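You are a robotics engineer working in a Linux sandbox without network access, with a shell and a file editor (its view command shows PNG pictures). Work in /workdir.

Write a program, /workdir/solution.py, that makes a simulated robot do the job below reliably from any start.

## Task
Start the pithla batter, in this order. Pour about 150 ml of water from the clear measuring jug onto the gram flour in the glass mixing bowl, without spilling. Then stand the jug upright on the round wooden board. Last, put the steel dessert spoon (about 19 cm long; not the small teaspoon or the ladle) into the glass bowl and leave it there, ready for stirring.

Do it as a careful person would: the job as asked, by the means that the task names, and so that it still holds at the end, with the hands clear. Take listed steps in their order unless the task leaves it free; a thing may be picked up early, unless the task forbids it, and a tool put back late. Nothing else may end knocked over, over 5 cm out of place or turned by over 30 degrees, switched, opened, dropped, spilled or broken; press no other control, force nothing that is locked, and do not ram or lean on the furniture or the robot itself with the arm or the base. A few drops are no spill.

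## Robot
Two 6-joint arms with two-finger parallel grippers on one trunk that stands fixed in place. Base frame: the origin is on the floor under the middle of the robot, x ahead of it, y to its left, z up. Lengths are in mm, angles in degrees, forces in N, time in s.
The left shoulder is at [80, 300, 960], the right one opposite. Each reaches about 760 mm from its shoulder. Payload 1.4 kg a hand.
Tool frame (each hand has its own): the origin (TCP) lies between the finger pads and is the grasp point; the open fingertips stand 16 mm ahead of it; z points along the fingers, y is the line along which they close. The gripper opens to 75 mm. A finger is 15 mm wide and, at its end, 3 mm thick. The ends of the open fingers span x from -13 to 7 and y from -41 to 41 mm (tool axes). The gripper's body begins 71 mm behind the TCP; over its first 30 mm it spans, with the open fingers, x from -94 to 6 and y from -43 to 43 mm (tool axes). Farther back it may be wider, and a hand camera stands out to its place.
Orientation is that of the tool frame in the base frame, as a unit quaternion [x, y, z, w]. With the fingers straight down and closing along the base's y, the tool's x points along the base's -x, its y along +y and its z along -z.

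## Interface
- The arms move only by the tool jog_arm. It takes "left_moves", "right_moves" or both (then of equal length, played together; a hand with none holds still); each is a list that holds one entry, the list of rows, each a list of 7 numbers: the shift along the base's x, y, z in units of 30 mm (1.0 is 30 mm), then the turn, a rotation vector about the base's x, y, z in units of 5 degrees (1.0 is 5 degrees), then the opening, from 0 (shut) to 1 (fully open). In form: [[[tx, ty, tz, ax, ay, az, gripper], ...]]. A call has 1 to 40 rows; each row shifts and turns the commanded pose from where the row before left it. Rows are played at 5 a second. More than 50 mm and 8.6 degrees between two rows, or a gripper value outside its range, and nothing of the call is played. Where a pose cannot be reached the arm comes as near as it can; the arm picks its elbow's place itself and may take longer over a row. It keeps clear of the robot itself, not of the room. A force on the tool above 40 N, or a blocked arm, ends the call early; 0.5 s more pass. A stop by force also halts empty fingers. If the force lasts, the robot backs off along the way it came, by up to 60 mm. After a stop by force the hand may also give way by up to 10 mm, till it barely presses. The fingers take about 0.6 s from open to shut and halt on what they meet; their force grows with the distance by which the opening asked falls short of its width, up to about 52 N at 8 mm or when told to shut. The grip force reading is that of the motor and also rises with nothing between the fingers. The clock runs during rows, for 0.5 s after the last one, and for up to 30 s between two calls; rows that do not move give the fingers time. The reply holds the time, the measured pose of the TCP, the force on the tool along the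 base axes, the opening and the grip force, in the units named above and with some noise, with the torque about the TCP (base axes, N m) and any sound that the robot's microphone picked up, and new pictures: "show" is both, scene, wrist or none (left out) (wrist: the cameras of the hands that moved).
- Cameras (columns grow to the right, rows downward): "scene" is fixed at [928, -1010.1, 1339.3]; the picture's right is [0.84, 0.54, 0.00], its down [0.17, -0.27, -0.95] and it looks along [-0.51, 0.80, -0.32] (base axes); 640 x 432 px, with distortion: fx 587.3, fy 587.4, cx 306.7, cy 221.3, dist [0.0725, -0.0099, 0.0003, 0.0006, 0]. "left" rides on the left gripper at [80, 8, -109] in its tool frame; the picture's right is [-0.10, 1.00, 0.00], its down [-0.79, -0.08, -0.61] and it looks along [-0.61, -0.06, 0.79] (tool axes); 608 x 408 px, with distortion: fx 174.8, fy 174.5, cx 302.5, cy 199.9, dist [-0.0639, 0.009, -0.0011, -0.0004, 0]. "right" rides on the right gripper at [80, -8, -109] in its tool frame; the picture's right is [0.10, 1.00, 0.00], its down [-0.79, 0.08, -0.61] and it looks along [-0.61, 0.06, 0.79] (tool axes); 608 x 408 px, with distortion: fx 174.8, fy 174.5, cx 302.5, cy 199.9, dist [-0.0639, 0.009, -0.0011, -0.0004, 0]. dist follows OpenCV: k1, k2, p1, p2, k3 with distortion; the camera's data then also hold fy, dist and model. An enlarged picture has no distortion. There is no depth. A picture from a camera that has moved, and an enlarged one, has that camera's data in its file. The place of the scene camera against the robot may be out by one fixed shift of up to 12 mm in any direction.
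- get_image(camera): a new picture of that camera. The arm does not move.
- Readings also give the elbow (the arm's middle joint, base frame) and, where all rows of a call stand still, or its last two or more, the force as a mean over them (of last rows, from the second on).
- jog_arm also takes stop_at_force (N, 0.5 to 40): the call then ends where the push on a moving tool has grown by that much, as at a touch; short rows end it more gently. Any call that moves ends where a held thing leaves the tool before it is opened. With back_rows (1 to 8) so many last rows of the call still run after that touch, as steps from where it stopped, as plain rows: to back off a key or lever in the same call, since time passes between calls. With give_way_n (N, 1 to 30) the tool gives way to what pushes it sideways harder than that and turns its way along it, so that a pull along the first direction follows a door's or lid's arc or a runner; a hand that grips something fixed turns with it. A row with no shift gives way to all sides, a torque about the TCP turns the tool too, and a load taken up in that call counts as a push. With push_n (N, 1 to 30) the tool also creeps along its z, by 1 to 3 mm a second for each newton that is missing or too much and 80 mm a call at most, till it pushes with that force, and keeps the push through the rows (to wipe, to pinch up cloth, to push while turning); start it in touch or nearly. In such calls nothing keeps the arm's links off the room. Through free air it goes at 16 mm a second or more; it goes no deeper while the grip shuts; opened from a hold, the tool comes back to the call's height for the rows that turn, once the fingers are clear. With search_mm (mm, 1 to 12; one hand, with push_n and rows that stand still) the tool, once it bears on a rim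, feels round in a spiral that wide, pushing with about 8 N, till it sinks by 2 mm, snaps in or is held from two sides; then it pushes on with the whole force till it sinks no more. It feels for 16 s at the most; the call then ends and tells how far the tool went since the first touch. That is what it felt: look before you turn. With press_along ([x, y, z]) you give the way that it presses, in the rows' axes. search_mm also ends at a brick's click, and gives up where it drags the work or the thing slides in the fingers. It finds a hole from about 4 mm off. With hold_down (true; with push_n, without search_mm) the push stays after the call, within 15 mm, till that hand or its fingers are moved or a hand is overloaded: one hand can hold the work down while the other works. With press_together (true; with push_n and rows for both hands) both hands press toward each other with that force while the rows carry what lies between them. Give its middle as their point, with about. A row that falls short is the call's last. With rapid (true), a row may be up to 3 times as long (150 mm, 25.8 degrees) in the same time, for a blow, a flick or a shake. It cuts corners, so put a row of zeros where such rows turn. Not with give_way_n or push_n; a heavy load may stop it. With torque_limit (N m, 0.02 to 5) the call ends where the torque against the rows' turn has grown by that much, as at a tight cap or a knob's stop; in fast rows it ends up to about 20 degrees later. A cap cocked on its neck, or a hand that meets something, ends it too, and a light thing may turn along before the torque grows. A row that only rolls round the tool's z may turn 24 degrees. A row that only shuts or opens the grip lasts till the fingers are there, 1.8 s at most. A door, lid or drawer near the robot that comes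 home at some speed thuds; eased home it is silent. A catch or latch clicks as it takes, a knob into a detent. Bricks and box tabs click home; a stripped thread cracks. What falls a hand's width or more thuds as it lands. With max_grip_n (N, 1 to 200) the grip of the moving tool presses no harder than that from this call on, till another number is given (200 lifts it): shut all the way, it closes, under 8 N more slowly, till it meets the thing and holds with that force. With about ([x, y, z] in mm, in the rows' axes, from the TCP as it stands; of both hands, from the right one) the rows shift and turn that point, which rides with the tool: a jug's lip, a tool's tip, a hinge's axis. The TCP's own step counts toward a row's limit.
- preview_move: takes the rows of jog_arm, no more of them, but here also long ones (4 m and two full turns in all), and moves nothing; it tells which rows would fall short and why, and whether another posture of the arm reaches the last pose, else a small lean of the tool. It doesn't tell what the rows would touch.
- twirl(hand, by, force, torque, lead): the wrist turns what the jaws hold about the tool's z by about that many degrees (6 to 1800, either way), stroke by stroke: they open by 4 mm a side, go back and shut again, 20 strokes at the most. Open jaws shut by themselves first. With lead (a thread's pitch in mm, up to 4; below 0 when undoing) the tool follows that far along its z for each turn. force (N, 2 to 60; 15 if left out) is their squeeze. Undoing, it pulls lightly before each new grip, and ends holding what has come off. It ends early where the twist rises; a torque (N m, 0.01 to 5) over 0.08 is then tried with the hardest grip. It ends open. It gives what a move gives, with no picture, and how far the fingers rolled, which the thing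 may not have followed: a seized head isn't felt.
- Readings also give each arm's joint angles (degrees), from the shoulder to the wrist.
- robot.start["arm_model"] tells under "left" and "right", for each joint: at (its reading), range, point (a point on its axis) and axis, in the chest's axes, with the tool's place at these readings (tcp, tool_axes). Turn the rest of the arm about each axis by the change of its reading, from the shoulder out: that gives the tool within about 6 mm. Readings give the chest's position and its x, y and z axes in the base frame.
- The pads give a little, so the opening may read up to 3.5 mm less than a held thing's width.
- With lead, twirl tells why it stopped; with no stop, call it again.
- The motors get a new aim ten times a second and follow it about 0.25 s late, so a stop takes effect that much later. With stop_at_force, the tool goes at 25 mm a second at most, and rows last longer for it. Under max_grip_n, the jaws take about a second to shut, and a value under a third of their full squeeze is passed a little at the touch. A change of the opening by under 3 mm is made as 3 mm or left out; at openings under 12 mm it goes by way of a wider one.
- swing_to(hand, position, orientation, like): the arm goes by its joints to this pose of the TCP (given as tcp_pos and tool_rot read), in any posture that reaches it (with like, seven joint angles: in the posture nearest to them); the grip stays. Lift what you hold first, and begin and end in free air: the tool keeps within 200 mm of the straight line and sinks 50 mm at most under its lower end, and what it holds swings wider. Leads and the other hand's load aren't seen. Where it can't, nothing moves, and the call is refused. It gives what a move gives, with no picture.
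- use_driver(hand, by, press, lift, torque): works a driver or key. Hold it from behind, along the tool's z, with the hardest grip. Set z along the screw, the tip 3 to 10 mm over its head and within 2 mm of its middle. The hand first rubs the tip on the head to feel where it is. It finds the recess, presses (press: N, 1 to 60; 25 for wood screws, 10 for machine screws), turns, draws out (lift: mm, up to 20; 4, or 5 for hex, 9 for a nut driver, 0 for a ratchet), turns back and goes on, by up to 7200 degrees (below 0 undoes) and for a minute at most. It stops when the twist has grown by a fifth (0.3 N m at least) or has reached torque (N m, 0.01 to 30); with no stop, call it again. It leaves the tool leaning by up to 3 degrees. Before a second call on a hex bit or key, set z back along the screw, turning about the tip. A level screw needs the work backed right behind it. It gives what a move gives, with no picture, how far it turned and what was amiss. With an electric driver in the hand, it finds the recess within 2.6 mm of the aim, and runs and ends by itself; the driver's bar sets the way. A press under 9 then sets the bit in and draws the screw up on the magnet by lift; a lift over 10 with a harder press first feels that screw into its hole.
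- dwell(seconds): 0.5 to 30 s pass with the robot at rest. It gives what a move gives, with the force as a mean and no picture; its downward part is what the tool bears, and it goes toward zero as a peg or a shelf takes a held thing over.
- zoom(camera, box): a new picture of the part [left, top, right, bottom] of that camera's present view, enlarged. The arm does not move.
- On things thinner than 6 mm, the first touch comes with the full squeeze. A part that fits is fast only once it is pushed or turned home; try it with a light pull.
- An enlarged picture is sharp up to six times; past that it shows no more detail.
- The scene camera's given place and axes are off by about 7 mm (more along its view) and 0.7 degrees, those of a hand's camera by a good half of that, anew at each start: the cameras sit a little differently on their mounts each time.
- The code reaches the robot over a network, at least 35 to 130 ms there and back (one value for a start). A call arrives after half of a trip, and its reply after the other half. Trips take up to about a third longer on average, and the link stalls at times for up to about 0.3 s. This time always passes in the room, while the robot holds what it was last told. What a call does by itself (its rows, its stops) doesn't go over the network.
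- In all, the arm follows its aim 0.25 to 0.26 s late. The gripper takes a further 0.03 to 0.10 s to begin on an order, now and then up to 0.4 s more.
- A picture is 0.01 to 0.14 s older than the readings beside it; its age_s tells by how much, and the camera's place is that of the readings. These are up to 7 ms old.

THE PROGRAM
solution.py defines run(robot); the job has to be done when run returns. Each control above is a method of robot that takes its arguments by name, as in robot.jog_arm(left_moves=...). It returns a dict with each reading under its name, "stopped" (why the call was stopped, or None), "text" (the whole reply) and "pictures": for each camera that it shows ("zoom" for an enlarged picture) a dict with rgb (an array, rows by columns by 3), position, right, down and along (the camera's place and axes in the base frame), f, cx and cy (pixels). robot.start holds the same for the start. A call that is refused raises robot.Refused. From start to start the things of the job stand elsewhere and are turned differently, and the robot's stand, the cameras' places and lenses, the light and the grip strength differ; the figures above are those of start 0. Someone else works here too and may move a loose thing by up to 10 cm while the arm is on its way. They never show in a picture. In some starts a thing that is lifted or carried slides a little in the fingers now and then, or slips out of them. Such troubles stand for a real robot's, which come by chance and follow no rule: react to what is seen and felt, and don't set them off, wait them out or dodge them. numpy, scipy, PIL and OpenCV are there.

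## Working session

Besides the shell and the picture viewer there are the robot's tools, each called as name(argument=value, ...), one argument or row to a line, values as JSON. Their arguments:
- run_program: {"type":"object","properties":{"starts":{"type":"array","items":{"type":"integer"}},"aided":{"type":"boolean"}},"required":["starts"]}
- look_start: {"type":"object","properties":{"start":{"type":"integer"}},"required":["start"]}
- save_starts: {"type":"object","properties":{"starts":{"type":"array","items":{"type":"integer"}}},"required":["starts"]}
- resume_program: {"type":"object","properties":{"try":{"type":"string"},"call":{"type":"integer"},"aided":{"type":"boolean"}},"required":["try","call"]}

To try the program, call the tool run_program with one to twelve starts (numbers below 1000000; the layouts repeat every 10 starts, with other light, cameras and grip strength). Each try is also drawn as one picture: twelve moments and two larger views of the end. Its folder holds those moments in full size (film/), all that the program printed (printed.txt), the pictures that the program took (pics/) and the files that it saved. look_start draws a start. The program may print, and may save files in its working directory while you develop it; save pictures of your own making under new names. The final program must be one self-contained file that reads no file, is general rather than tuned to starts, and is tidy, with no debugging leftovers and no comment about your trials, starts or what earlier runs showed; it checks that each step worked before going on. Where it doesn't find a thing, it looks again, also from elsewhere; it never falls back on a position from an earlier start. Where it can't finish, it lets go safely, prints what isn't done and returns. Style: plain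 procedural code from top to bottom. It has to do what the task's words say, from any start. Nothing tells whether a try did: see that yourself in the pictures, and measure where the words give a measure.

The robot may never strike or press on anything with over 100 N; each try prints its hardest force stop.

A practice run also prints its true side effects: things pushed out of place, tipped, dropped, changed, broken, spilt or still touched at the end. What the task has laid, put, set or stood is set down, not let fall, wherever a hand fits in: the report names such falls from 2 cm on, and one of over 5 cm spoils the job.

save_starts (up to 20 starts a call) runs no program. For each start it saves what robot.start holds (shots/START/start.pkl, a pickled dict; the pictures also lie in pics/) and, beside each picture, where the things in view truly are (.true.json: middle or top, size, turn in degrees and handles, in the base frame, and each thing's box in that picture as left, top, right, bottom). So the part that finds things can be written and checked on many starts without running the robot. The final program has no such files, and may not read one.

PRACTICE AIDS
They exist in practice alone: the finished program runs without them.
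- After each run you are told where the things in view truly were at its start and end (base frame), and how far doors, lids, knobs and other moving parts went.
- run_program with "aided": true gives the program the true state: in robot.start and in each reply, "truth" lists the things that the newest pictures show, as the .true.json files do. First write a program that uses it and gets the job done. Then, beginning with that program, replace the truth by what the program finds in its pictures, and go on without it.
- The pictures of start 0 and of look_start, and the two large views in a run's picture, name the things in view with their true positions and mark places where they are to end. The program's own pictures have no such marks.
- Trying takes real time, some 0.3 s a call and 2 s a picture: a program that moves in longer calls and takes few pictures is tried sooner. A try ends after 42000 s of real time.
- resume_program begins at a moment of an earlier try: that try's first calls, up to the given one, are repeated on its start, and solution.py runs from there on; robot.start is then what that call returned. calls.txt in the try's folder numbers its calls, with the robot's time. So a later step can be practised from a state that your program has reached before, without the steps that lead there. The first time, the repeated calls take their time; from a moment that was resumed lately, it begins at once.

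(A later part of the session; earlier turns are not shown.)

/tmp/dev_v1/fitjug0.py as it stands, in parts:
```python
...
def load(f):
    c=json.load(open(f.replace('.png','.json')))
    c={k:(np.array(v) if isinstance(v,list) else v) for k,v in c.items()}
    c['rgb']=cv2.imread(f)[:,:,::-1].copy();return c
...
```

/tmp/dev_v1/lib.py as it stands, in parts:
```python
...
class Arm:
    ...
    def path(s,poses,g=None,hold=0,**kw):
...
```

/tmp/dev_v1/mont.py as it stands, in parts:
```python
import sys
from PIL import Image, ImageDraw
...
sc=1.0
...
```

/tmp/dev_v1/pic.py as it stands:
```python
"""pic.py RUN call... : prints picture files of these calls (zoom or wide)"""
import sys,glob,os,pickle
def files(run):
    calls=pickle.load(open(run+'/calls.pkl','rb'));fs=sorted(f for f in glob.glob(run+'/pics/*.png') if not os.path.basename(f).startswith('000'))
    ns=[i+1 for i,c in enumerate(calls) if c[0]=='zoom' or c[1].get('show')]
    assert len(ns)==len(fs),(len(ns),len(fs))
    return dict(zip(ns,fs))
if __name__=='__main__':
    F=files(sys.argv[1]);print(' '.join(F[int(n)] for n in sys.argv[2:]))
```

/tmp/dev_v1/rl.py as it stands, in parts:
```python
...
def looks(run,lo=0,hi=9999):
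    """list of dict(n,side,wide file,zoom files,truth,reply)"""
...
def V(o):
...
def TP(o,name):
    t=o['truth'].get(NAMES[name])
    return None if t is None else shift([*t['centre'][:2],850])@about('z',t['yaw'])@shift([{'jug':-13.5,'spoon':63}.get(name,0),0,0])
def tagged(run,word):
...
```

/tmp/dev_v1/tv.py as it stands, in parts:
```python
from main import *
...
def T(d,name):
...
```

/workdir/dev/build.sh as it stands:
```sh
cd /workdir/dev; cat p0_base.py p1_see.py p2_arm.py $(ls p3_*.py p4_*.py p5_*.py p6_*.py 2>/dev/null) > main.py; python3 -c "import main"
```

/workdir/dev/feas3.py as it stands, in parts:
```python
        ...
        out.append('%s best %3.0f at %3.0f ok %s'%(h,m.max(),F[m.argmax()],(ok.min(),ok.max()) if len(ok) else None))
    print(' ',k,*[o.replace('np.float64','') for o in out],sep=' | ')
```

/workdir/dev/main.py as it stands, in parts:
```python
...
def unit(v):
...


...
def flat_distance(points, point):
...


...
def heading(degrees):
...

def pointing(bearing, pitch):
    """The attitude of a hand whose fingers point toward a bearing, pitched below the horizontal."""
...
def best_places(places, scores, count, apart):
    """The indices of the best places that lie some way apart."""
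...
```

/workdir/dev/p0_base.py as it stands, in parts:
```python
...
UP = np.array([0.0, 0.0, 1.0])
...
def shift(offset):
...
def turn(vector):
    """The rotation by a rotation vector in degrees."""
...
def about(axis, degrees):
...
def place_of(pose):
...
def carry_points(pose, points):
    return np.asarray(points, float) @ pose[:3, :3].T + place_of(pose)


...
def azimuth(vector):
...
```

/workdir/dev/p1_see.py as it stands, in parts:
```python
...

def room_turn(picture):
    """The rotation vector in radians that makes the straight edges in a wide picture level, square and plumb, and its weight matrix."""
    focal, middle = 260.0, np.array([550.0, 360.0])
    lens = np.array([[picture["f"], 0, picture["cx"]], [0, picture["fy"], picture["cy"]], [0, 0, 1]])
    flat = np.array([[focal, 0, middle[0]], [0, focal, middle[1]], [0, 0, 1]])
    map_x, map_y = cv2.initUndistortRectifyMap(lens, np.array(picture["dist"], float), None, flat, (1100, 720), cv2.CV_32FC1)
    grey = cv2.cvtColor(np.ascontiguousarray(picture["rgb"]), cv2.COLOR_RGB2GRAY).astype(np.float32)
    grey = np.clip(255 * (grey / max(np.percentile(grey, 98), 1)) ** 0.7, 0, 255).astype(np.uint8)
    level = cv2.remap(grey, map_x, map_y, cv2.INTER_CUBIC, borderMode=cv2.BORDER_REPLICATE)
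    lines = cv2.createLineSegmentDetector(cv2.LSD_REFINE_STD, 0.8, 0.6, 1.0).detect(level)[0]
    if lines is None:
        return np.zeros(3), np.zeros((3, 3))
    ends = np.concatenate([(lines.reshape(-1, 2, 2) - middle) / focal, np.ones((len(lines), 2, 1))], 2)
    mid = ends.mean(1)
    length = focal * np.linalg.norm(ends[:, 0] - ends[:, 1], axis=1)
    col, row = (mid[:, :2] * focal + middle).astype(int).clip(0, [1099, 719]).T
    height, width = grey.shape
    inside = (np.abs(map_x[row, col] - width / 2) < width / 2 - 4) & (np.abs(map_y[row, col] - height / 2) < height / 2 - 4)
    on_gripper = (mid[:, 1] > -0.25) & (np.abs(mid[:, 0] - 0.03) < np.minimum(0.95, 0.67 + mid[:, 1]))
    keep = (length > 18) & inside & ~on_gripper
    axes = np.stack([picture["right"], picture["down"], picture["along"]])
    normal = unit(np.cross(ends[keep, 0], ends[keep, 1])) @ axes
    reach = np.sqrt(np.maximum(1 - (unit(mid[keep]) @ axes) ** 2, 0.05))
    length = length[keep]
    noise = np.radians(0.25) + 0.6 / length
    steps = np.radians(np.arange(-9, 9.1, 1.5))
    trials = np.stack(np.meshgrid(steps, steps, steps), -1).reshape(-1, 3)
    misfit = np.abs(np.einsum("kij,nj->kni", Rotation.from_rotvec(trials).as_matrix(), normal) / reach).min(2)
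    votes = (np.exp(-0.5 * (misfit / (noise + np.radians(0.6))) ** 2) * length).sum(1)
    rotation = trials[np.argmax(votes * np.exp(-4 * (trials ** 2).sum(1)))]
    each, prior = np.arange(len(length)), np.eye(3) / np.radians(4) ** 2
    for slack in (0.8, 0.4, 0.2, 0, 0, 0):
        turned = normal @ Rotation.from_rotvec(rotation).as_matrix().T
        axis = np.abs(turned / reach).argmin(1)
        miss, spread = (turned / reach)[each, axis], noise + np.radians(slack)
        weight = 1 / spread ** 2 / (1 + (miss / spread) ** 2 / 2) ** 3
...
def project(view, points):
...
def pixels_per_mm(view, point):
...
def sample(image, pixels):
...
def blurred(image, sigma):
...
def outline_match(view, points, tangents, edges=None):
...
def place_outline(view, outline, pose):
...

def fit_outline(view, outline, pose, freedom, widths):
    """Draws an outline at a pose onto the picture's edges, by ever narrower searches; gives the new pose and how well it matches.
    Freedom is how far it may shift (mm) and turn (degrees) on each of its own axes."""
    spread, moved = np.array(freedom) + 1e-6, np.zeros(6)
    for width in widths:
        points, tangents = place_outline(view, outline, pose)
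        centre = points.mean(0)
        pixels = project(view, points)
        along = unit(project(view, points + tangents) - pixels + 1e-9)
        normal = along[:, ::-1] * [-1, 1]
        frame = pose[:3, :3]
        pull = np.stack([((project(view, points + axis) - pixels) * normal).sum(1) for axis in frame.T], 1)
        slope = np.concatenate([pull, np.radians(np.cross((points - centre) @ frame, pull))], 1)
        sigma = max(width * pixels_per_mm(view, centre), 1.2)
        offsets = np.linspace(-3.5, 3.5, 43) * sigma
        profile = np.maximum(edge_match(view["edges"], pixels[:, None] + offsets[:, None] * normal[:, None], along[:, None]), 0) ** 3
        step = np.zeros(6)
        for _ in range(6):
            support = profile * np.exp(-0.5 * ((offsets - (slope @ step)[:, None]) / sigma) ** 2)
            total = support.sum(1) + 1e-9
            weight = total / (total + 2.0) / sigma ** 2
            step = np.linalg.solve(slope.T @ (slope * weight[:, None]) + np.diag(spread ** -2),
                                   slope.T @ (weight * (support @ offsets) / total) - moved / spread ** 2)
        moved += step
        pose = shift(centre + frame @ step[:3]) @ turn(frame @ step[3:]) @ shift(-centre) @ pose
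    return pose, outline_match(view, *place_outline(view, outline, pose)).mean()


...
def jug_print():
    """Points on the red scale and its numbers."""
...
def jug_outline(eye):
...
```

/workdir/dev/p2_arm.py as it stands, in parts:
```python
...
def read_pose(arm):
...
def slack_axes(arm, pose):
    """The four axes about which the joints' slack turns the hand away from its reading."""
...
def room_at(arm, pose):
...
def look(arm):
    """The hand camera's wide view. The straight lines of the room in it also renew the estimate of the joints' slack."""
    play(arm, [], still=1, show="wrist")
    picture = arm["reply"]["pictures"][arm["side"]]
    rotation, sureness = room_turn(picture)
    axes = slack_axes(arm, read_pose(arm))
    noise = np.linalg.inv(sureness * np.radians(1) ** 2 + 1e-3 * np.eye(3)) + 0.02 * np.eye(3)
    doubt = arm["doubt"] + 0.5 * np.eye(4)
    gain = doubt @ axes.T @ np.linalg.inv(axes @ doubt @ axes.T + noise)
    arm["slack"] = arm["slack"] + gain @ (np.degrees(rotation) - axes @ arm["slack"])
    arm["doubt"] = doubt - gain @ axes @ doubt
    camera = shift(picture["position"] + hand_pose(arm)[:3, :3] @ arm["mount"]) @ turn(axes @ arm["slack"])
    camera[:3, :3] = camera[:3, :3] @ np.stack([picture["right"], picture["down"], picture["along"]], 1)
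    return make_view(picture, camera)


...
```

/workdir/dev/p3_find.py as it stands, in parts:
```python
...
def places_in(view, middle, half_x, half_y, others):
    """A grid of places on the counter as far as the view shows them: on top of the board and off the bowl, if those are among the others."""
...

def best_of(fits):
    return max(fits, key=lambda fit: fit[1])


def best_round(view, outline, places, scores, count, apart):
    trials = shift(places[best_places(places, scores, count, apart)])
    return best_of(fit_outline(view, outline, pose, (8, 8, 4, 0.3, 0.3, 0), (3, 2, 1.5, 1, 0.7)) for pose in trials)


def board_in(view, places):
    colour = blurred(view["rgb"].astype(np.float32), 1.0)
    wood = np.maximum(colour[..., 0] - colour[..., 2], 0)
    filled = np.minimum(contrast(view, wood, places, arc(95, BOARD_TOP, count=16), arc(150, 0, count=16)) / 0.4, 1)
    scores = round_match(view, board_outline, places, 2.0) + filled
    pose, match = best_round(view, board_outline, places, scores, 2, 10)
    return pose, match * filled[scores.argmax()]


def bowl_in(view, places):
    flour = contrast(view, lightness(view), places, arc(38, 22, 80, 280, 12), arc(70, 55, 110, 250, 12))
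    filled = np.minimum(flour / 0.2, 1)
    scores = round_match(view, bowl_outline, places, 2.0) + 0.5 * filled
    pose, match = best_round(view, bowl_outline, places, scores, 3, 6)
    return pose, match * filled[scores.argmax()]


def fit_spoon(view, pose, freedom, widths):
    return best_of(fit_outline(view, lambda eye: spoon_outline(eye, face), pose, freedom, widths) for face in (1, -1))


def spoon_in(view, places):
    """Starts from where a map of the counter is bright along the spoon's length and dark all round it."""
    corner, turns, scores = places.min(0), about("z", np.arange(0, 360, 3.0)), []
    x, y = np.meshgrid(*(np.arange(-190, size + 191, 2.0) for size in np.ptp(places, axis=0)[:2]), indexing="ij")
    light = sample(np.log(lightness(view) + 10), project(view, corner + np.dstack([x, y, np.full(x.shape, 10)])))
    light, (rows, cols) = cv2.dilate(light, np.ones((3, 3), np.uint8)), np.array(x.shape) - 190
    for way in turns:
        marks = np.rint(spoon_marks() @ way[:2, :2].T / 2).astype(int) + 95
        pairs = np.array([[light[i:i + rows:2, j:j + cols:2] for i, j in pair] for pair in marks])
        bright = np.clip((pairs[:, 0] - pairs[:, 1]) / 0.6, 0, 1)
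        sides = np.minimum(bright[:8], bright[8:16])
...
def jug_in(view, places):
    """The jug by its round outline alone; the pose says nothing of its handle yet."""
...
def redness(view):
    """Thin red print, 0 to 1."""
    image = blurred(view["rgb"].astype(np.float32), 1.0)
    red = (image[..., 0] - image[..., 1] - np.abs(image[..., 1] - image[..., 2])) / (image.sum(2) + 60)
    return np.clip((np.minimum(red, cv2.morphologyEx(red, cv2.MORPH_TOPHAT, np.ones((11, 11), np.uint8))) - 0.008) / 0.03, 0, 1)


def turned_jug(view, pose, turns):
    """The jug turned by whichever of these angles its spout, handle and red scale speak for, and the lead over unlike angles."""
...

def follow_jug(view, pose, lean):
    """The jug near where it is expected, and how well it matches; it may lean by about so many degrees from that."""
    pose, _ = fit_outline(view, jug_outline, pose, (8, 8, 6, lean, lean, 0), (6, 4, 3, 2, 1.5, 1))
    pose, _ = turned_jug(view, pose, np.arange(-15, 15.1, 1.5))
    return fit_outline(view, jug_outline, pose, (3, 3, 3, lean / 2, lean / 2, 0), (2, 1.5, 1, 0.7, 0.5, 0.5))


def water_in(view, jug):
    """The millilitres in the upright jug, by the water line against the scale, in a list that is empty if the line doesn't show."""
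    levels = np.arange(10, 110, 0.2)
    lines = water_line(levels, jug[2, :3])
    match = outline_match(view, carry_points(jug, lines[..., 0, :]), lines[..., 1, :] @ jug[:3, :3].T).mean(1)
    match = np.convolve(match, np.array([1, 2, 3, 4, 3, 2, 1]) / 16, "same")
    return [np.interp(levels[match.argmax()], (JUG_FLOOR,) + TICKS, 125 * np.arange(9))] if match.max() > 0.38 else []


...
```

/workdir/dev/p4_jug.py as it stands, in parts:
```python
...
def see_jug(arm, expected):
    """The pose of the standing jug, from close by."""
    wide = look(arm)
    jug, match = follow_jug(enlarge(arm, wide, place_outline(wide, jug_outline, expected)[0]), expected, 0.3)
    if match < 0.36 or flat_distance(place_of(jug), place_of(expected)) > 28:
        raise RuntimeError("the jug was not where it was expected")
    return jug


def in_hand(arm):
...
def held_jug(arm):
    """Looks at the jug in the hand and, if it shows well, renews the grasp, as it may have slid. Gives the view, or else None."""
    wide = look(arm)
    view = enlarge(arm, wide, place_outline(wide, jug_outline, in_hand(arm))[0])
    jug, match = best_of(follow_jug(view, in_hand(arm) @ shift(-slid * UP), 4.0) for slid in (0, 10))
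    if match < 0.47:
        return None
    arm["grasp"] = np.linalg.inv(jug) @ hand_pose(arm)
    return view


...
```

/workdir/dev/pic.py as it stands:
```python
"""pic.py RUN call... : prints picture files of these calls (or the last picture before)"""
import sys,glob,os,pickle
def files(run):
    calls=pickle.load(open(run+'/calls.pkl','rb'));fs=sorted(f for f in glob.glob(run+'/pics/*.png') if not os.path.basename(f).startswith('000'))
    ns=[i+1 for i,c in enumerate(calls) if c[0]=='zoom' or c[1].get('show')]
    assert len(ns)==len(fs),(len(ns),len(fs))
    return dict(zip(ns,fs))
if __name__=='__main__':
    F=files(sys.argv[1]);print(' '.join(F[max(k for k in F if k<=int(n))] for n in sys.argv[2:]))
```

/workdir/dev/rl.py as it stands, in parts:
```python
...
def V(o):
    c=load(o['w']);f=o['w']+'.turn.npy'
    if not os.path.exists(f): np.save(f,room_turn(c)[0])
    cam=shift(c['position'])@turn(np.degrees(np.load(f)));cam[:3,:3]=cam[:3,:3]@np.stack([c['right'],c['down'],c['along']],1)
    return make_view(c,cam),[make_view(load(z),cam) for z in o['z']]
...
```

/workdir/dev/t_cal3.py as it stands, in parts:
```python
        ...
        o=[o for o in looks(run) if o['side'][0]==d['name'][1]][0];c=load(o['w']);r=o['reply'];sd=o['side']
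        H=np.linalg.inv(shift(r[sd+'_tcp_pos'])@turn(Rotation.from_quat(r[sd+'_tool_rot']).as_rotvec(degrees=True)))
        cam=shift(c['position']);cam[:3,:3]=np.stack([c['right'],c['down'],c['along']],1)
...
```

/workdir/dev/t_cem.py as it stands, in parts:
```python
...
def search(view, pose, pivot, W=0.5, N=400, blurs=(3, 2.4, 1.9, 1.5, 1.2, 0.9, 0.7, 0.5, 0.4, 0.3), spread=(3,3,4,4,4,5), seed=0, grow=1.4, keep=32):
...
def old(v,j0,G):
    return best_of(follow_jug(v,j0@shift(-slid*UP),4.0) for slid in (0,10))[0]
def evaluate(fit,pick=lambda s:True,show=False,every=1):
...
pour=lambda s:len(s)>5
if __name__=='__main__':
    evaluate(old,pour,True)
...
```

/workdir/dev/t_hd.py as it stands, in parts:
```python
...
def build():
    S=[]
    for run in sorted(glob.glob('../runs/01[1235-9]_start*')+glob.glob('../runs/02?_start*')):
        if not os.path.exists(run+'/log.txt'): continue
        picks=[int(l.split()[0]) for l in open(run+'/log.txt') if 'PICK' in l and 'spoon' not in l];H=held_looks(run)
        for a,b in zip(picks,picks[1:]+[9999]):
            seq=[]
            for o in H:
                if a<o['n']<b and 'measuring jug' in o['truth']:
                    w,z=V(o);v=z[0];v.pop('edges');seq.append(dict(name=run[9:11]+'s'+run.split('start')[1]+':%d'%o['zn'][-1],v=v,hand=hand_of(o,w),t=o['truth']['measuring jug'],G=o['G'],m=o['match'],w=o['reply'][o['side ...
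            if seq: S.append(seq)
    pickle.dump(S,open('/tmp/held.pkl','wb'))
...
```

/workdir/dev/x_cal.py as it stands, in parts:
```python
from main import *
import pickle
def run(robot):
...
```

View /workdir/pics/a.png

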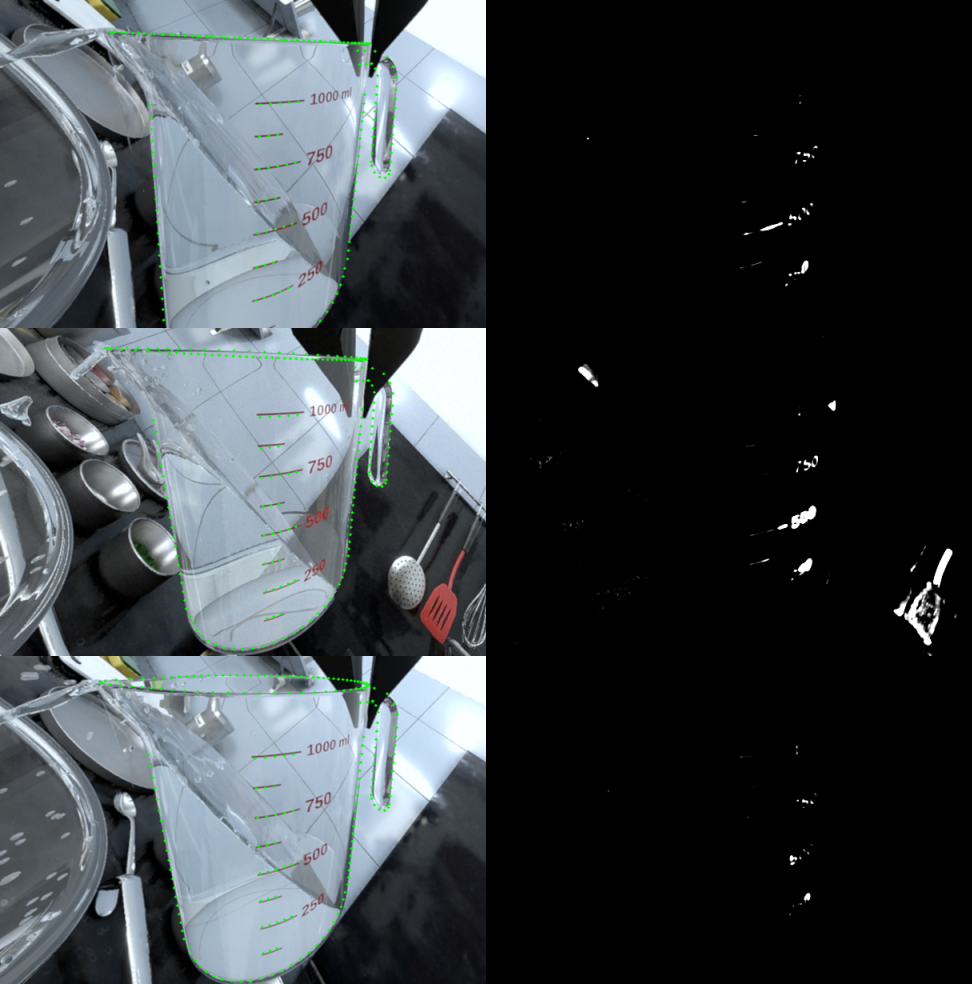

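```bash
cd /workdir/dev && python3 - <<'EOF'
def sub(f,a,b):
    s=open(f).read();assert s.count(a)==1,(f,a,s.count(a));open(f,'w').write(s.replace(a,b))
s=open('p3_find.py').read()
a=s.index('def follow_jug');b=s.index('def water_in')
open('/tmp/old_follow.py','w').write('from main import *\n'+s[a:b].replace('follow_jug','old_follow'))
s=s[:a]+'''def follow_jug(view, pose, pivot, freedom):
    """The jug near where it is expected, and how well its outline matches. Tries a cloud of poses, shifted and turned about a pivot,
    and narrows it round those that fit the edges and the red scale best."""
    def moved(steps):
        return pose @ shift(pivot + steps[..., :3]) @ turn(steps[..., 3:]) @ shift(-pivot)

    scale, dice = pixels_per_mm(view, carry_points(pose, 70 * UP)), np.random.default_rng(0)
    from_red = cv2.distanceTransform((redness(view) < 0.5).astype(np.uint8), cv2.DIST_L2, 3) / scale
    middle, spread = np.zeros(6), np.diag(np.square(freedom))
    for blur in np.geomspace(3.5, 0.3, 12):
        steps = dice.multivariate_normal(middle, spread, 400)
        trials = moved(steps)
        red = sample(np.exp(-0.3 * (from_red / blur) ** 2).astype(np.float32), project(view, carry_points(trials, jug_print())))
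        shape = jug_outline(carry_points(np.linalg.inv(moved(middle)), view["eye"]))
        best = steps[np.argsort(-cloud_match(view, shape, trials, blur) - 0.5 * red.mean(1))[:32]]
        middle, spread = best.mean(0), 1.4 * np.cov(best.T)
    return moved(middle), outline_match(view, *place_outline(view, jug_outline, moved(middle))).mean()


'''+s[b:]
open('p3_find.py','w').write(s)
sub('p0_base.py','''    return np.asarray(points, float) @ pose[:3, :3].T + place_of(pose)''','''    return np.asarray(points, float) @ np.swapaxes(pose[..., :3, :3], -1, -2) + (place_of(pose)[:, None] if pose.ndim > 2 else place_of(pose))''')
sub('p1_see.py','''def fit_outline(''','''def cloud_match(view, shape, poses, blur):
    """How well a shape matches the picture's edges, blurred by so many millimetres, at each of many poses."""
    edges = blurred(view["edges"], blur * pixels_per_mm(view, place_of(poses).mean(0)))
    return outline_match(view, carry_points(poses, shape[:, 0]), shape[:, 1] @ np.swapaxes(poses[:, :3, :3], 1, 2), edges).mean(1)


def fit_outline(''')
sub('p3_find.py','np.abs(image[..., 1] - image[..., 2]))','np.maximum(image[..., 1] - image[..., 2], 0))')
EOF
sh build.sh; cat > t_cem3.py <<'EOF'
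import sys;sys.path.insert(0,'/tmp')
from t_cem import *
from old_follow import old_follow
evaluate(lambda v,j,G:follow_jug(v,j,G[:3,3],(3,3,4,4,4,5.))[0],pour,True)
rng=np.random.default_rng(1);E=[]
for run in sorted(glob.glob('../runs/013_start*')):
    for o in tagged(run,'see_jug'):
        w,z=V(o);v=z[0];T0=TP(o,'jug');ref,m0=old_follow(v,T0@shift([0,0,2]),0.3);row=[]
        for k in range(2):
            P=shift(rng.normal(size=3)*[8,8,4])@ref@about('z',rng.normal()*4)
            j,m=follow_jug(v,P,70*UP,(9,9,5,0.3,0.3,5));j2,m2=old_follow(v,P,0.3)
            f=lambda j:(np.linalg.norm((j-ref)[:3,3]),(azimuth(j[:3,0])-azimuth(T0[:3,0])+180)%360-180)
            E.append((m0,m,*f(j),m2,*f(j2)))
            if f(j)[0]>4: print(run[-6:],o['n'],np.array(E[-1]).round(2).tolist())
E=np.array(E);print(len(E),E.mean(0).round(2).tolist(),E.std(0).round(2).tolist(),E.min(0).round(2).tolist(),E.max(0).round(2).tolist())
EOF
python3 t_cem3.py
```

```text
   12s8:40 dt 2.2 dy 0 [ 3.1 -0.1  4.6] e 0.67 r 0.96 z130 tilt 52
   13s2:140 dt 2.6 dy 1 [17.   3.9  2. ] e 0.63 r 0.67 z119 tilt 60
   13s2:197 dt 2.9 dy -0 [ 5.1  1.  -9.3] e 0.74 r 0.99 z123 tilt 1
n 197 bad 3 tilted dt 0.06+-0.64 yaw sd 1.1 e 0.64 r 0.94 min e 0.55 r 0.47 0.31s
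start5 66 [0.57, 0.57, 4.45, 0.7, 0.55, 0.67, 0.63]
start5 66 [0.57, 0.57, 4.34, 0.73, 0.57, 1.16, 1.12]
start5 194 [0.48, 0.55, 5.45, 0.05, 0.5, 0.23, 0.2]
start5 194 [0.48, 0.56, 5.4, 0.05, 0.48, 0.12, -0.86]
start6 18 [0.35, 0.57, 23.28, -0.49, 0.36, 0.66, -8.56]
start6 18 [0.35, 0.58, 24.84, -0.49, 0.36, 0.69, -8.67]
48 [0.61, 0.63, 2.23, 0.36, 0.61, 0.88, -0.14] [0.1, 0.09, 4.76, 0.72, 0.11, 2.72, 1.91] [0.35, 0.47, 0.11, -0.53, 0.36, 0.02, -8.67] [0.76, 0.78, 24.84, 2.17, 0.77, 19.24, 1.94]
```

```bash
cd /workdir/dev && cat > t_rt.py <<'EOF'
from rl import *
for run,ns in (('013_start2',(121,133,139,159,174,196,186)),('012_start8',(39,43,47))):
    for o in looks('../runs/'+run):
        if o['side']=='right' and min(abs(o['n']-n) for n in ns)<=1:
            w,H=room_turn(load(o['w']));print(run,o['n'],np.degrees(w),np.degrees(np.sqrt(np.diag(np.linalg.inv(H)))).round(2).tolist(),o['truth']['measuring jug']['tilt'])
EOF
python3 t_rt.py; cd ..; python3 dev/mont.py a.png 2 $(python3 dev/pic.py runs/013_start2 133 139)
```

```text
013_start2 121 [-0.  -1.7 -0.1] [0.16, 0.24, 0.24] 52
013_start2 133 [ 0.1 -1.3 -0.5] [0.16, 0.3, 0.23] 58
013_start2 139 [-1.7 -3.4  1.6] [0.16, 0.24, 0.25] 60
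013_start2 159 [ 0.3 -1.9 -0.5] [0.21, 0.24, 0.26] 55
013_start2 187 [-2.3 -4.7  1.8] [0.2, 0.2, 0.23] 6
013_start2 196 [-1.6 -0.1  2.5] [0.23, 0.24, 0.19] 1
012_start8 39 [ 2.  -1.6 -0.4] [0.19, 0.22, 0.2] 52
```

View /workdir/pics/a.png

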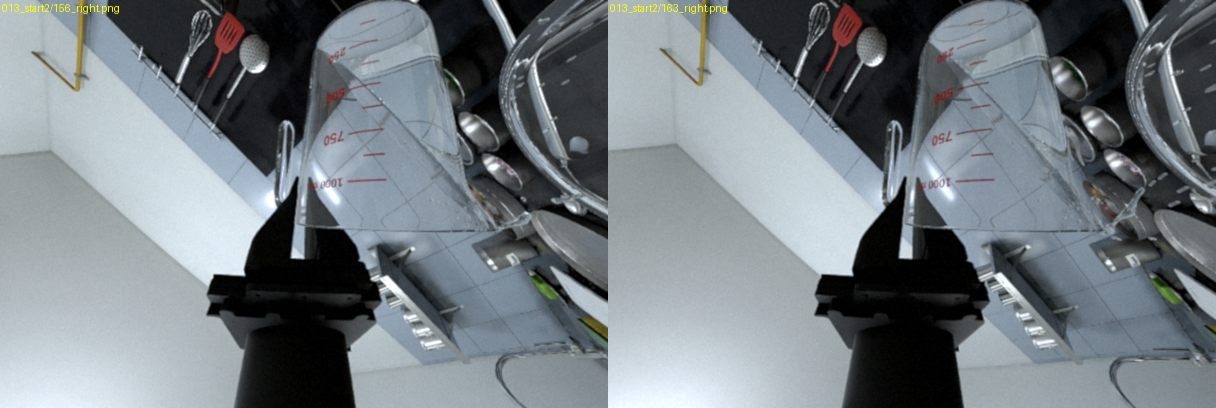

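```bash
cd /workdir/dev && cat > t_rt2.py <<'EOF'
from rl import *
import inspect,main
src=inspect.getsource(main.room_turn);src=src[:src.index('    steps = np.radians')].replace('def room_turn','def room_lines').replace('return np.zeros(3), np.zeros((3, 3))','return None')+'    return normal,reach,length,noise,mid[keep]\n'
exec(src)
def build():
    out=[]
    for run in sorted(glob.glob('../runs/01[123]_start*')):
        for o in looks(run):
            r=o['reply'];s=o['side'];out.append(dict(run=run[8:],n=o['n'],side=s,L=room_lines(load(o['w'])),tcp=np.array(r[s+'_tcp_pos']),q=np.array(r[s+'_tool_rot']),w=r[s+'_grip_width']))
    pickle.dump(out,open('/tmp/lines.pkl','wb'))
steps=np.radians(np.arange(-9,9.1,1.5));trials=np.stack(np.meshgrid(steps,steps,steps),-1).reshape(-1,3);TM=Rotation.from_rotvec(trials).as_matrix()
def refine(L,rotation,slacks=(0.8,0.4,0.2,0,0,0)):
    normal,reach,length,noise,_=L;each,prior=np.arange(len(length)),np.eye(3)/np.radians(4)**2
    for slack in slacks:
        turned=normal@Rotation.from_rotvec(rotation).as_matrix().T;axis=np.abs(turned/reach).argmin(1)
        miss,spread=(turned/reach)[each,axis],noise+np.radians(slack);weight=1/spread**2/(1+(miss/spread)**2/2)**3
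        slope=np.cross(turned,np.eye(3)[axis])/reach[each,axis][:,None];H=slope.T@(slope*weight[:,None])
        rotation=rotation-np.linalg.solve(H+prior,slope.T@(weight*miss)+prior@rotation)
    return rotation,(np.exp(-0.5*(miss/(0.7*noise))**2)*length).sum()/length.sum()
def modes(L,K=6,slacks=(0.4,0.2,0,0,0,0)):
    normal,reach,length,noise,_=L;misfit=np.abs(np.einsum("kij,nj->kni",TM,normal)/reach).min(2)
    votes=(np.exp(-0.5*(misfit/(noise+np.radians(0.6)))**2)*length).sum(1)*np.exp(-4*(trials**2).sum(1))
    return refine(L,trials[votes.argmax()]),[refine(L,trials[k],slacks) for k in best_places(trials,votes,K,np.radians(2.0))]
if __name__=='__main__':
    if not os.path.exists('/tmp/lines.pkl'): build()
    D=pickle.load(open('/tmp/lines.pkl','rb'));print(len(D));n=0
    for d in D:
        o,M=modes(d['L'],8);b=max(M,key=lambda m:m[1]*np.exp(-4*(m[0]**2).sum()));d['o']=np.degrees(o[0]);d['b']=np.degrees(b[0]);d['M']=M
    for k in 'ob':
        E=[]
        for a,b in zip(D,D[1:]):
            pass
        for i,a in enumerate(D):
            nb=[b for b in D[max(i-8,0):i+9] if b is not a and b['run']==a['run'] and b['side']==a['side'] and np.linalg.norm(a['tcp']-b['tcp'])<25 and abs(a['q']@b['q'])>np.cos(np.radians(6)) and (a['w']<12)==(b['w']<12)]
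            if len(nb)>=2:
                e=np.linalg.norm(a[k]-np.median([b[k] for b in nb+[a]],0));E.append(e)
                if e>1.3: print(k,a['run'],a['n'],a['side'][0],a['w'],a[k],np.median([b[k] for b in nb],0),len(a['L'][2]),sorted({(round(m[1],2),*np.degrees(m[0]).round().astype(int).tolist()) for m in a['M']})[::-1][:3] if k=='b' else '')
        print(k,len(E),np.percentile(E,[50,90,99]).round(2).tolist())
EOF
python3 t_rt2.py 2>&1 | sed 's/np.float64//g' | cut -c1-200
```

```text
851
o 011_start0 82 r 5.1 [-6.2  1.2  1.6] [-5.7  1.2 -0.3] 405 
o 012_start5 110 l 5.6 [-3.6 -1.7  1.5] [-4.1 -0.5  2.7] 224 
o 012_start6 132 r 5.4 [-4.3  0.7 -1.3] [-3.3  2.8 -2.4] 306 
o 012_start6 135 r 5.4 [-4.1  1.5 -1.4] [-3.3  2.7 -2.4] 299 
o 012_start8 39 r 5.3 [ 2.  -1.6 -0.4] [ 2.4 -0.3 -0.3] 346 
o 012_start8 50 r 5.3 [ 1.7 -0.1  0.6] [ 3.1 -0.3 -0.8] 340 
o 012_start8 53 r 5.3 [ 1.5 -0.2  0.6] [ 3.1 -0.2 -0.6] 336 
o 012_start8 56 r 5.3 [ 4.  -0.3 -1.9] [ 3.  -0.2 -0.4] 325 
o 012_start9 166 r 5.3 [ 0.5 -1.   1.2] [ 1.8 -1.5  0. ] 303 
o 013_start2 139 r 7.0 [-1.7 -3.4  1.6] [ 0.2 -1.6 -0.5] 350 
o 013_start4 289 l 33.4 [ 1.2  4.7 -2.8] [ 0.3  4.4 -1.6] 340 
o 471 [0.08, 0.4, 1.73]
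b 012_start6 132 r 5.4 [-4.2  0.7 -1.3] [-3.6  2.7 -1.8] 306 [((0.25), -4, 1, -1), ((0.24), -3, 3, -2), ((0.24), -4, 3, -1)]
b 012_start8 56 r 5.3 [ 4.  -0.3 -1.9] [ 3.  -0.5 -0.9] 325 [((0.21), 4, 0, -2), ((0.19), 2, 0, 1), ((0.19), 1, 0, 2)]
b 012_start9 169 r 5.3 [-1.7 -0.4  4.1] [ 1.7 -1.5  0.4] 315 [((0.17), 2, -2, 0), ((0.17), -1, -1, 4), ((0.17), -2, 0, 4)]
b 471 [0.07, 0.37, 1.02]
```

```bash
cd /workdir/dev && cat > t_rt3.py <<'EOF'
from t_rt2 import *
D=pickle.load(open('/tmp/lines.pkl','rb'));D=[d for d in D if 2<d['w']<9.5]
def ev(name,f):
    last={}
    for d in D:
        k=(d['run'],d['side']);d['x']=np.degrees(f(d,last.get(k,np.zeros(3))));last[k]=np.radians(d['x'])
    E=[]
    for i,a in enumerate(D):
        nb=[b for b in D[max(i-8,0):i+9] if b is not a and b['run']==a['run'] and b['side']==a['side'] and np.linalg.norm(a['tcp']-b['tcp'])<25 and abs(a['q']@b['q'])>np.cos(np.radians(6))]
        if len(nb)>=2: E.append(np.linalg.norm(a['x']-np.median([b['x'] for b in nb+[a]],0)))
    E=np.array(E);print(name,len(E),np.percentile(E,[50,80,90,99]).round(2).tolist(),(E>1).sum(),(E>2).sum())
def pick(L,last=None,c=4):
    o,M=modes(L,6);return max(M,key=lambda m:m[1]*np.exp(-4*(m[0]**2).sum()-(0 if last is None else c*((m[0]-last)**2).sum())))[0]
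def sel(L,k): return tuple(x[k] for x in L)
nojug=lambda L:sel(L,~((L[4][:,0]>-0.35)&(L[4][:,0]<1.0)&(L[4][:,1]<0.3)))
ev('old',lambda d,l:modes(d['L'],1)[0][0])
ev('modes',lambda d,l:pick(d['L']))
ev('modes+last20',lambda d,l:pick(d['L'],l,20))
ev('nojug old',lambda d,l:modes(nojug(d['L']),1)[0][0])
ev('nojug modes',lambda d,l:pick(nojug(d['L'])))
ev('long',lambda d,l:pick(sel(d['L'],d['L'][2]>30)))
ev('long45',lambda d,l:pick(sel(d['L'],d['L'][2]>45)))
ev('nojug long',lambda d,l:pick(nojug(sel(d['L'],d['L'][2]>30))))
EOF
python3 t_rt3.py
```

```text
old 140 [0.26, 0.6, 0.94, 2.25] 13 2
modes 140 [0.22, 0.56, 0.83, 1.37] 7 0
modes+last20 140 [0.22, 0.54, 0.77, 1.31] 7 0
nojug old 140 [0.26, 0.48, 0.71, 2.23] 9 3
nojug modes 140 [0.2, 0.41, 0.57, 1.21] 5 1
long 140 [0.2, 0.44, 0.6, 2.59] 4 2
long45 140 [0.23, 0.39, 0.53, 2.94] 5 3
nojug long 140 [0.18, 0.39, 0.52, 1.36] 4 0
```

```bash
cd /workdir/dev && sed -i '/^ev(/d' t_rt3.py && cat >> t_rt3.py <<'EOF'
ev('long25 last20',lambda d,l:pick(sel(d['L'],d['L'][2]>25),l,20))
ev('long30 last20',lambda d,l:pick(sel(d['L'],d['L'][2]>30),l,20))
ev('long30 last50',lambda d,l:pick(sel(d['L'],d['L'][2]>30),l,50))
ev('long38 last30',lambda d,l:pick(sel(d['L'],d['L'][2]>38),l,30))
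ev('nojug long30 last20',lambda d,l:pick(nojug(sel(d['L'],d['L'][2]>30)),l,20))
D=[d for d in pickle.load(open('/tmp/lines.pkl','rb')) if not 2<d['w']<9.5]
print(np.percentile([(d['L'][2]>30).sum() for d in D],[0,5,50]))
ev('free old',lambda d,l:modes(d['L'],1)[0][0])
ev('free long30 last20',lambda d,l:pick(sel(d['L'],d['L'][2]>30),l,20))
for d in D:
    o=np.degrees(modes(d['L'],1)[0][0])
    if np.linalg.norm(o-d['x'])>1.2: print(d['run'],d['n'],d['side'],d['tcp'],o,d['x'])
EOF
python3 t_rt3.py
```

```text
long25 last20 140 [0.22, 0.52, 0.8, 1.53] 10 0
long30 last20 140 [0.2, 0.45, 0.63, 2.59] 4 2
long30 last50 140 [0.2, 0.44, 0.59, 2.59] 3 2
long38 last30 140 [0.21, 0.38, 0.57, 1.49] 4 1
nojug long30 last20 140 [0.18, 0.41, 0.56, 1.25] 5 0
[ 76. 101. 143.]
free old 359 [0.06, 0.11, 0.16, 0.37] 1 0
free long30 last20 359 [0.06, 0.11, 0.16, 0.31] 0 0
012_start6 20 right [ 584.6  -56.7 1044.2] [-2.9  2.3 -1.7] [-3.3  2.3 -0.5]
012_start6 180 left [581.  372.  915.4] [ 0.1 -0.8  2.1] [ 0.2 -2.3  2. ]
013_start1 207 left [565.6 412.8 995.3] [1.1 1.8 0.5] [ 1.  -0.4  0.9]
013_start2 74 right [ 455.2 -173.6 1019.8] [-1.3 -2.   1.5] [-0.4 -3.9  1.7]
013_start4 289 left [ 429.1  206.4 1000.7] [ 1.2  4.7 -2.8] [ 0.6  4.5 -1.5]
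013_start6 14 right [ 569.1  -62.5 1087.2] [-3.3  1.3 -0.4] [-3.3  2.6 -0.5]
```

```bash
cd /workdir/dev && cat > ed.py <<'EOF'
def sub(f,a,b):
    s=open(f).read();assert s.count(a)==1,(f,a,s.count(a));open(f,'w').write(s.replace(a,b))
def defn(f,name,new):
    """replaces a top-level function"""
    import re
    s=open(f).read();a=s.index('def %s('%name);m=re.search(r'\n\n\n(?=def |# )',s[a:]);b=a+m.start() if m else len(s.rstrip('\n'))
    open(f,'w').write(s[:a]+new.strip('\n')+s[b:] if new else s[:a]+s[b+3:])
EOF
python3 - <<'EOF'
from ed import *
defn('p1_see.py','room_turn','''
def best_of(fits):
    return max(fits, key=lambda fit: fit[1])


def best_places(places, scores, count, apart):
    """The indices of the best places that lie some way apart."""
    chosen, scores = [], scores.copy()
    while len(chosen) < count and scores.max() > -np.inf:
        chosen.append(scores.argmax())
        scores[np.linalg.norm(places - places[chosen[-1]], axis=1) < apart] = -np.inf
    return chosen


def room_lines(picture):
    """The long straight edges in a wide picture, but for the gripper's: the rays through their two ends, and their lengths in pixels."""
    focal, middle = 260.0, np.array([550.0, 360.0])
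    lens = np.array([[picture["f"], 0, picture["cx"]], [0, picture["fy"], picture["cy"]], [0, 0, 1]])
    flat = np.array([[focal, 0, middle[0]], [0, focal, middle[1]], [0, 0, 1]])
    map_x, map_y = cv2.initUndistortRectifyMap(lens, np.array(picture["dist"], float), None, flat, (1100, 720), cv2.CV_32FC1)
    grey = cv2.cvtColor(np.ascontiguousarray(picture["rgb"]), cv2.COLOR_RGB2GRAY).astype(np.float32)
    grey = np.clip(255 * (grey / max(np.percentile(grey, 98), 1)) ** 0.7, 0, 255).astype(np.uint8)
    level = cv2.remap(grey, map_x, map_y, cv2.INTER_CUBIC, borderMode=cv2.BORDER_REPLICATE)
    lines = cv2.createLineSegmentDetector(cv2.LSD_REFINE_STD, 0.8, 0.6, 1.0).detect(level)[0]
    if lines is None:
        raise RuntimeError("the camera showed nothing")
    ends = np.concatenate([(lines.reshape(-1, 2, 2) - middle) / focal, np.ones((len(lines), 2, 1))], 2)
    mid = ends.mean(1)
    length = focal * np.linalg.norm(ends[:, 0] - ends[:, 1], axis=1)
    col, row = (mid[:, :2] * focal + middle).astype(int).clip(0, [1099, 719]).T
    height, width = grey.shape
    inside = (np.abs(map_x[row, col] - width / 2) < width / 2 - 4) & (np.abs(map_y[row, col] - height / 2) < height / 2 - 4)
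    on_gripper = (mid[:, 1] > -0.25) & (np.abs(mid[:, 0] - 0.03) < np.minimum(0.95, 0.67 + mid[:, 1]))
    keep = (length > 32) & inside & ~on_gripper
    return ends[keep] @ np.stack([picture["right"], picture["down"], picture["along"]]), length[keep]


def room_turn(picture, expected):
    """The rotation vector in radians that makes the room's edges in a picture level, square and plumb, and its weight matrix."""
    def likely(rotation):
        return np.exp(-4 * (rotation ** 2).sum(-1) - 25 * ((rotation - expected) ** 2).sum(-1))

    ends, length = room_lines(picture)
    normal, reach = unit(np.cross(ends[:, 0], ends[:, 1])), np.sqrt(np.maximum(1 - unit(ends.mean(1)) ** 2, 0.05))
    noise, steps = np.radians(0.25) + 0.6 / length, np.radians(np.arange(-9, 9.1, 1.5))
    trials = np.stack(np.meshgrid(steps, steps, steps), -1).reshape(-1, 3)
    misfit = np.abs(np.einsum("kij,nj->kni", Rotation.from_rotvec(trials).as_matrix(), normal) / reach).min(2)
    votes = (np.exp(-0.5 * (misfit / (noise + np.radians(0.6))) ** 2) * length).sum(1)
    each, prior, fits = np.arange(len(length)), np.eye(3) / np.radians(4) ** 2, []
    for rotation in trials[best_places(trials, votes * likely(trials), 6, np.radians(2))]:
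        for slack in (0.4, 0.2, 0, 0, 0, 0):
            turned = normal @ Rotation.from_rotvec(rotation).as_matrix().T
            axis = np.abs(turned / reach).argmin(1)
            miss, spread = (turned / reach)[each, axis], noise + np.radians(slack)
            weight = 1 / spread ** 2 / (1 + (miss / spread) ** 2 / 2) ** 3
            slope = np.cross(turned, np.eye(3)[axis]) / reach[each, axis][:, None]
            sureness = slope.T @ (slope * weight[:, None])
            rotation = rotation - np.linalg.solve(sureness + prior, slope.T @ (weight * miss) + prior @ rotation)
        fits.append((rotation, likely(rotation) * (np.exp(-(miss / noise) ** 2) * length).sum(), sureness))
    rotation, _, sureness = best_of(fits)
    return rotation, sureness
''')
defn('p3_find.py','best_places','');defn('p3_find.py','best_of','')
sub('p2_arm.py','''    rotation, sureness = room_turn(picture)
    axes = slack_axes(arm, read_pose(arm))
''','''    axes = slack_axes(arm, read_pose(arm))
    rotation, sureness = room_turn(picture, np.radians(axes @ arm["slack"]))
''')
sub('rl.py',"room_turn(c)[0]","room_turn(c,np.zeros(3))[0]")
sub('tv.py',"room_turn(c)","room_turn(c,np.zeros(3))")
sub('p4_jug.py','''expected)[0]), expected, 0.3)
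    if match < 0.36 or''','''expected)[0]), expected, 70 * UP, (9, 9, 5, 0.3, 0.3, 5))
    if match < 0.4 or''')
sub('p4_jug.py','''best_of(follow_jug(view, in_hand(arm) @ shift(-slid * UP), 4.0) for slid in (0, 10))''','''best_of(follow_jug(view, in_hand(arm) @ shift(-slid * UP), place_of(arm["grasp"]), (3, 3, 4, 4, 4, 5.0)) for slid in (0, 8))''')
EOF
sh build.sh
cat > t_yaw3.py <<'EOF'
from rl import *
L=[]
for run in sorted(glob.glob('../runs/01[123]_start*')):
    for o in tagged(run,'lead'):
        w,z=V(o);T0=TP(o,'jug');t=o['truth']['measuring jug'];T0[2,3]=t['centre'][2]-72
        p,m=jug_in(z[-1],places_in(z[-1],T0[:3,3],24,24,{'board':T0[:3,3]} if T0[2,3]>860 else {}))
        if np.linalg.norm((p-T0)[:2,3])>30 or m<0.52: continue
        j,lead=turned_jug(z[-1],p,np.arange(0,360,4.));L.append((round(lead,2),round((azimuth(j[:3,0])-t['yaw']+180)%360-180)))
print(len(L),sorted(L)[:10],max(abs(l[1]) for l in L))
EOF
python3 t_yaw3.py | sed 's/np.float[0-9]*//g'
```

```text
46 [((0.66), 1), ((0.66), 2), ((0.79), 2), ((0.79), 2), ((0.91), 1), ((1.01), 0), ((1.14), 0), ((1.17), 0), ((1.24), 1), ((1.32), 1)] 2
```

```bash
cd /workdir/dev && cat t_plan.py | head -12; cat > t_near.py <<'EOF'
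from t_plan import *
def hand_points(half):
    fingers=[[x,y*(half+2+0.0045*depth**2),16-depth] for depth in np.linspace(0,70,6) for x in np.linspace(7,-8-0.9*depth,2+int(depth/20)) for y in (-1,0,1)]
    body=list(itertools.product(np.linspace(6,-94,6),np.linspace(-43,43,5),(-71,-101)))
    camera=list(itertools.product((30,62,98),(-26,0,26),(-95,-127)))
    return np.array(fingers),np.array(body+camera)
def clearance(poses,bowl,half):
    f,b=hand_points(half);points=carry_points(poses,np.concatenate([f,b]))
    out,height=flat_distance(points,bowl),points[...,2]-COUNTER
    wall=zip((45,58,64,68,72,75,78,80,86,92),(5,20,30,40,50,60,70,80,80,80))
    from_wall=np.min([np.hypot(out-radius,height-level) for radius,level in wall],0)
    return np.minimum(from_wall.min(-1),height[...,len(f):].min(-1)-10)
def grasps(alongs,leans,half):
    G=[]
    for along,way,pitch,lean in itertools.product(alongs,(0,180),range(45,126,10),leans):
        height=16*np.sin(np.radians(pitch))+8*abs(np.cos(np.radians(pitch)))
        G.append(shift([along,0,half*abs(np.sin(np.radians(lean)))])@about('x',lean)@shift(height*UP)@pointing(way,pitch))
    return np.array(G)
def best(sp,bowl,G,half,k):
    P=sp@G;away=unit((place_of(P)-bowl)*[1,1,0]);r=np.max([np.minimum(room_at(a,P),room_at(a,shift(110*UP)@P)+4) for a in arms],0)
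    P,away=P[r>8],away[r>8]
    if not len(P): return -1
    return np.min([clearance(shift(h*UP+k*max(h-12,0)*away)@P,bowl,half) for h in (0,12,25,40,55,70,85)],0).max()
if __name__=='__main__':
  sets={'neck':(grasps((-50,-64,-82),(0,),14),14,0),'all':(grasps((-42,-64,-82,-110,-148),(0,),14),14,0),'all k':(grasps((-42,-64,-82,-110,-148),(0,),14),14,0.7),'12 k':(grasps((-42,-64,-82,-110,-148),(0,12,-12),14),14,0.7),'24 k':(grasps((-42,-64,-110,-148),(0,24,-24),14),14,0.7),'36 k':(grasps((-42,-64,-110,-148),(0,36,-36),14),14,0.7),'scoop k':(grasps((5,),(0,20,-20),29),29,0.7)}
  for bowl,az in (((455,92),92),((493,-66),110),((570,201),60)):
    bowl=np.array([*bowl,850.])
    for d in (85,112,135):
      for sg in (1,-1):
        line=''
        for name,(G,half,k) in sets.items():
            line+=' |%s '%name+' '.join('%2.0f'%min(best(shift(bowl+d*heading(az))@about('z',az+90*sg)@shift([-t,0,0]),bowl,G,half,k),40) for t in (-130,-95,-60,-20))
        print(bowl[0],d,sg,line)
EOF
python3 t_near.py
```

```text
from tv import *
class Rb: start={'chest position':[0,0,960.]}
arms=[new_arm(Rb,'right'),new_arm(Rb,'left')]
LAY={0:((533,-189),88,(466,46),(512,-496),(522,350),158),1:((582,-15),-76,(570,201),(602,-325),(586,401),-46),2:((488,-65),32,(494,151),(522,-372),(494,457),-129),3:((458,25),14,(481,271),(484,-246),(476,510),130),4:((436,-158),-175,(455,92),(461,-502),(407,274),-1),5:((485,5),-15,(453,234),(503,-381),(479,517),81),6:((601,-129),-158,(570,99),(599,-405),(606,358),-26),8:((524,-254),-8,(493,-66),(550,-539),(490,102),24),9:((444,-58),87,(456,169),(518,-317),(447,447),-60)}
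def sim(j,yaw,b,bd,verbose=True):
    th={'jug':shift([*j,850])@about('z',yaw)@shift([-13.5,0,0]),'bowl':np.array([*b,850.]),'board':np.array([*bd,850.])};poured=False;out=[];worst=0
    for k in range(6):
        st=plan(arms,th,poured);a=arms[st['arm']];G=st['grasp'];c0=grasp_cost(a,th['jug']@G);txt='%s az%.0f c%.1f'%(a['side'][0],azimuth((th['jug']@G)[:3,2]),c0);worst=max(worst,c0)
        if st['pours']:
            f,c=pour_bearing(a,G,th['bowl']);txt+=' POUR %.0f c%.1f'%(f,c);poured=True;st=plan(arms,th,True);worst=max(worst,c)
        gc=grasp_cost(a,st['stands']@G);i=np.argmin(gc+st['rest']);th['jug']=st['stands'][i];worst=max(worst,gc[i])
        out.append(txt+' -> (%.0f,%.0f)%.0f c%.1f'%(*th['jug'][:2,3],azimuth(th['jug'][:3,0]),gc[i]))
455.0 85 1  |neck  3  1  1  2 |all  4  1  2  2 |all k  4  2  2  4 |12 k  8  2  3  5 |24 k 20  5 11 13 |36 k 25 15 24 25 |scoop k 33 13  3  2
455.0 85 -1  |neck  2  1  1  2 |all  2  1  4 25 |all k  3  2  4 25 |12 k  3  2  8 26 |24 k 11  5 20 38 |36 k 24 15 25 39 |scoop k  3  3  2  2
455.0 112 1  |neck  8  3  2  3 |all 12  4  3  3 |all k 12  4  3  4 |12 k 26 15 20 19 |24 k 37 25 33 34 |36 k 40 35 40 40 |scoop k 40 28 14  5
455.0 112 -1  |neck  2  2  2  5 |all  3  4 12 29 |all k  3  4 12 29 |12 k 20 15 26 40 |24 k 33 25 37 40 |36 k 40 35 40 40 |scoop k 17 20  9  4
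455.0 135 1  |neck 27 15  6  9 |all 29 17 14 18 |all k 29 17 14 18 |12 k 40 32 38 39 |24 k 40 40 40 40 |36 k 40 40 40 40 |scoop k 40 40 32 26
455.0 135 -1  |neck 16  5  9 20 |all 14 17 29 40 |all k 14 17 29 40 |12 k 38 32 40 40 |24 k 40 40 40 40 |36 k 40 40 40 40 |scoop k 40 37 28 21
493.0 85 1  |neck  8  1  1  2 |all 13  3  2  2 |all k 23  2  2  3 |12 k 26  5  3  3 |24 k 30 11 11 13 |36 k 33 17 30 31 |scoop k 40 28  6  2
493.0 85 -1  |neck  1  1  1  3 |all  2  3 13 40 |all k  2  2 23 40 |12 k  3  5 26 40 |24 k 11 11 30 40 |36 k 30 17 33 40 |scoop k  1  3  2  2
493.0 112 1  |neck 25  9  2  2 |all 30 11  3  3 |all k 33 12  3  4 |12 k 39 21 12 12 |24 k 37 25 33 34 |36 k 40 37 40 40 |scoop k 40 40 22  5
493.0 112 -1  |neck  2  2  2 16 |all  3 11 30 40 |all k  3 12 33 40 |12 k 12 21 39 40 |24 k 33 25 37 40 |36 k 40 37 40 40 |scoop k 17 27  9  4
493.0 135 1  |neck 39 15  6  5 |all 40 17 10 17 |all k 40 17 10 18 |12 k 40 32 38 39 |24 k 40 40 40 40 |36 k 40 40 40 40 |scoop k 40 40 32 26
493.0 135 -1  |neck 10  5  9 33 |all 10 17 40 40 |all k 10 17 40 40 |12 k 38 32 40 40 |24 k 40 40 40 40 |36 k 40 40 40 40 |scoop k 40 40 32 21
570.0 85 1  |neck  2  1  1  2 |all  4  1  1  2 |all k  4  1  1  1 |12 k  8  2  2  1 |24 k 20  2  1  1 |36 k  4  1  1  1 |scoop k 28 13  3  2
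570.0 85 -1  |neck  0  1  1  1 |all  1  1  4 25 |all k  1  2  4 25 |12 k  2  2  8 26 |24 k  1  2 20 25 |36 k  1  2  4 25 |scoop k -1  0  1  2
570.0 112 1  |neck  8  3  1  2 |all 12  4  3  1 |all k 12  4  3  2 |12 k 26 15  3  2 |24 k 12  4  3  2 |36 k 12  4  3  2 |scoop k 29 28  5  5
570.0 112 -1  |neck  1  2  1  5 |all  3  4 12 29 |all k  3  4 12 29 |12 k  3 15 26 40 |24 k  3  4 12 29 |36 k  3  4 12 29 |scoop k -1 -1  1  2
570.0 135 1  |neck 27 15  5  3 |all 29 17  5  3 |all k 29 17  5  3 |12 k 29 17  5  3 |24 k 29 17  5  3 |36 k 29 17  5  3 |scoop k 36 25  8  2
570.0 135 -1  |neck -1  5  9 20 |all  5 17 29 40 |all k  5 17 29 40 |12 k  5 17 29 40 |24 k  5 17 29 40 |36 k  5 17 29 40 |scoop k -1 -1  1  3
```

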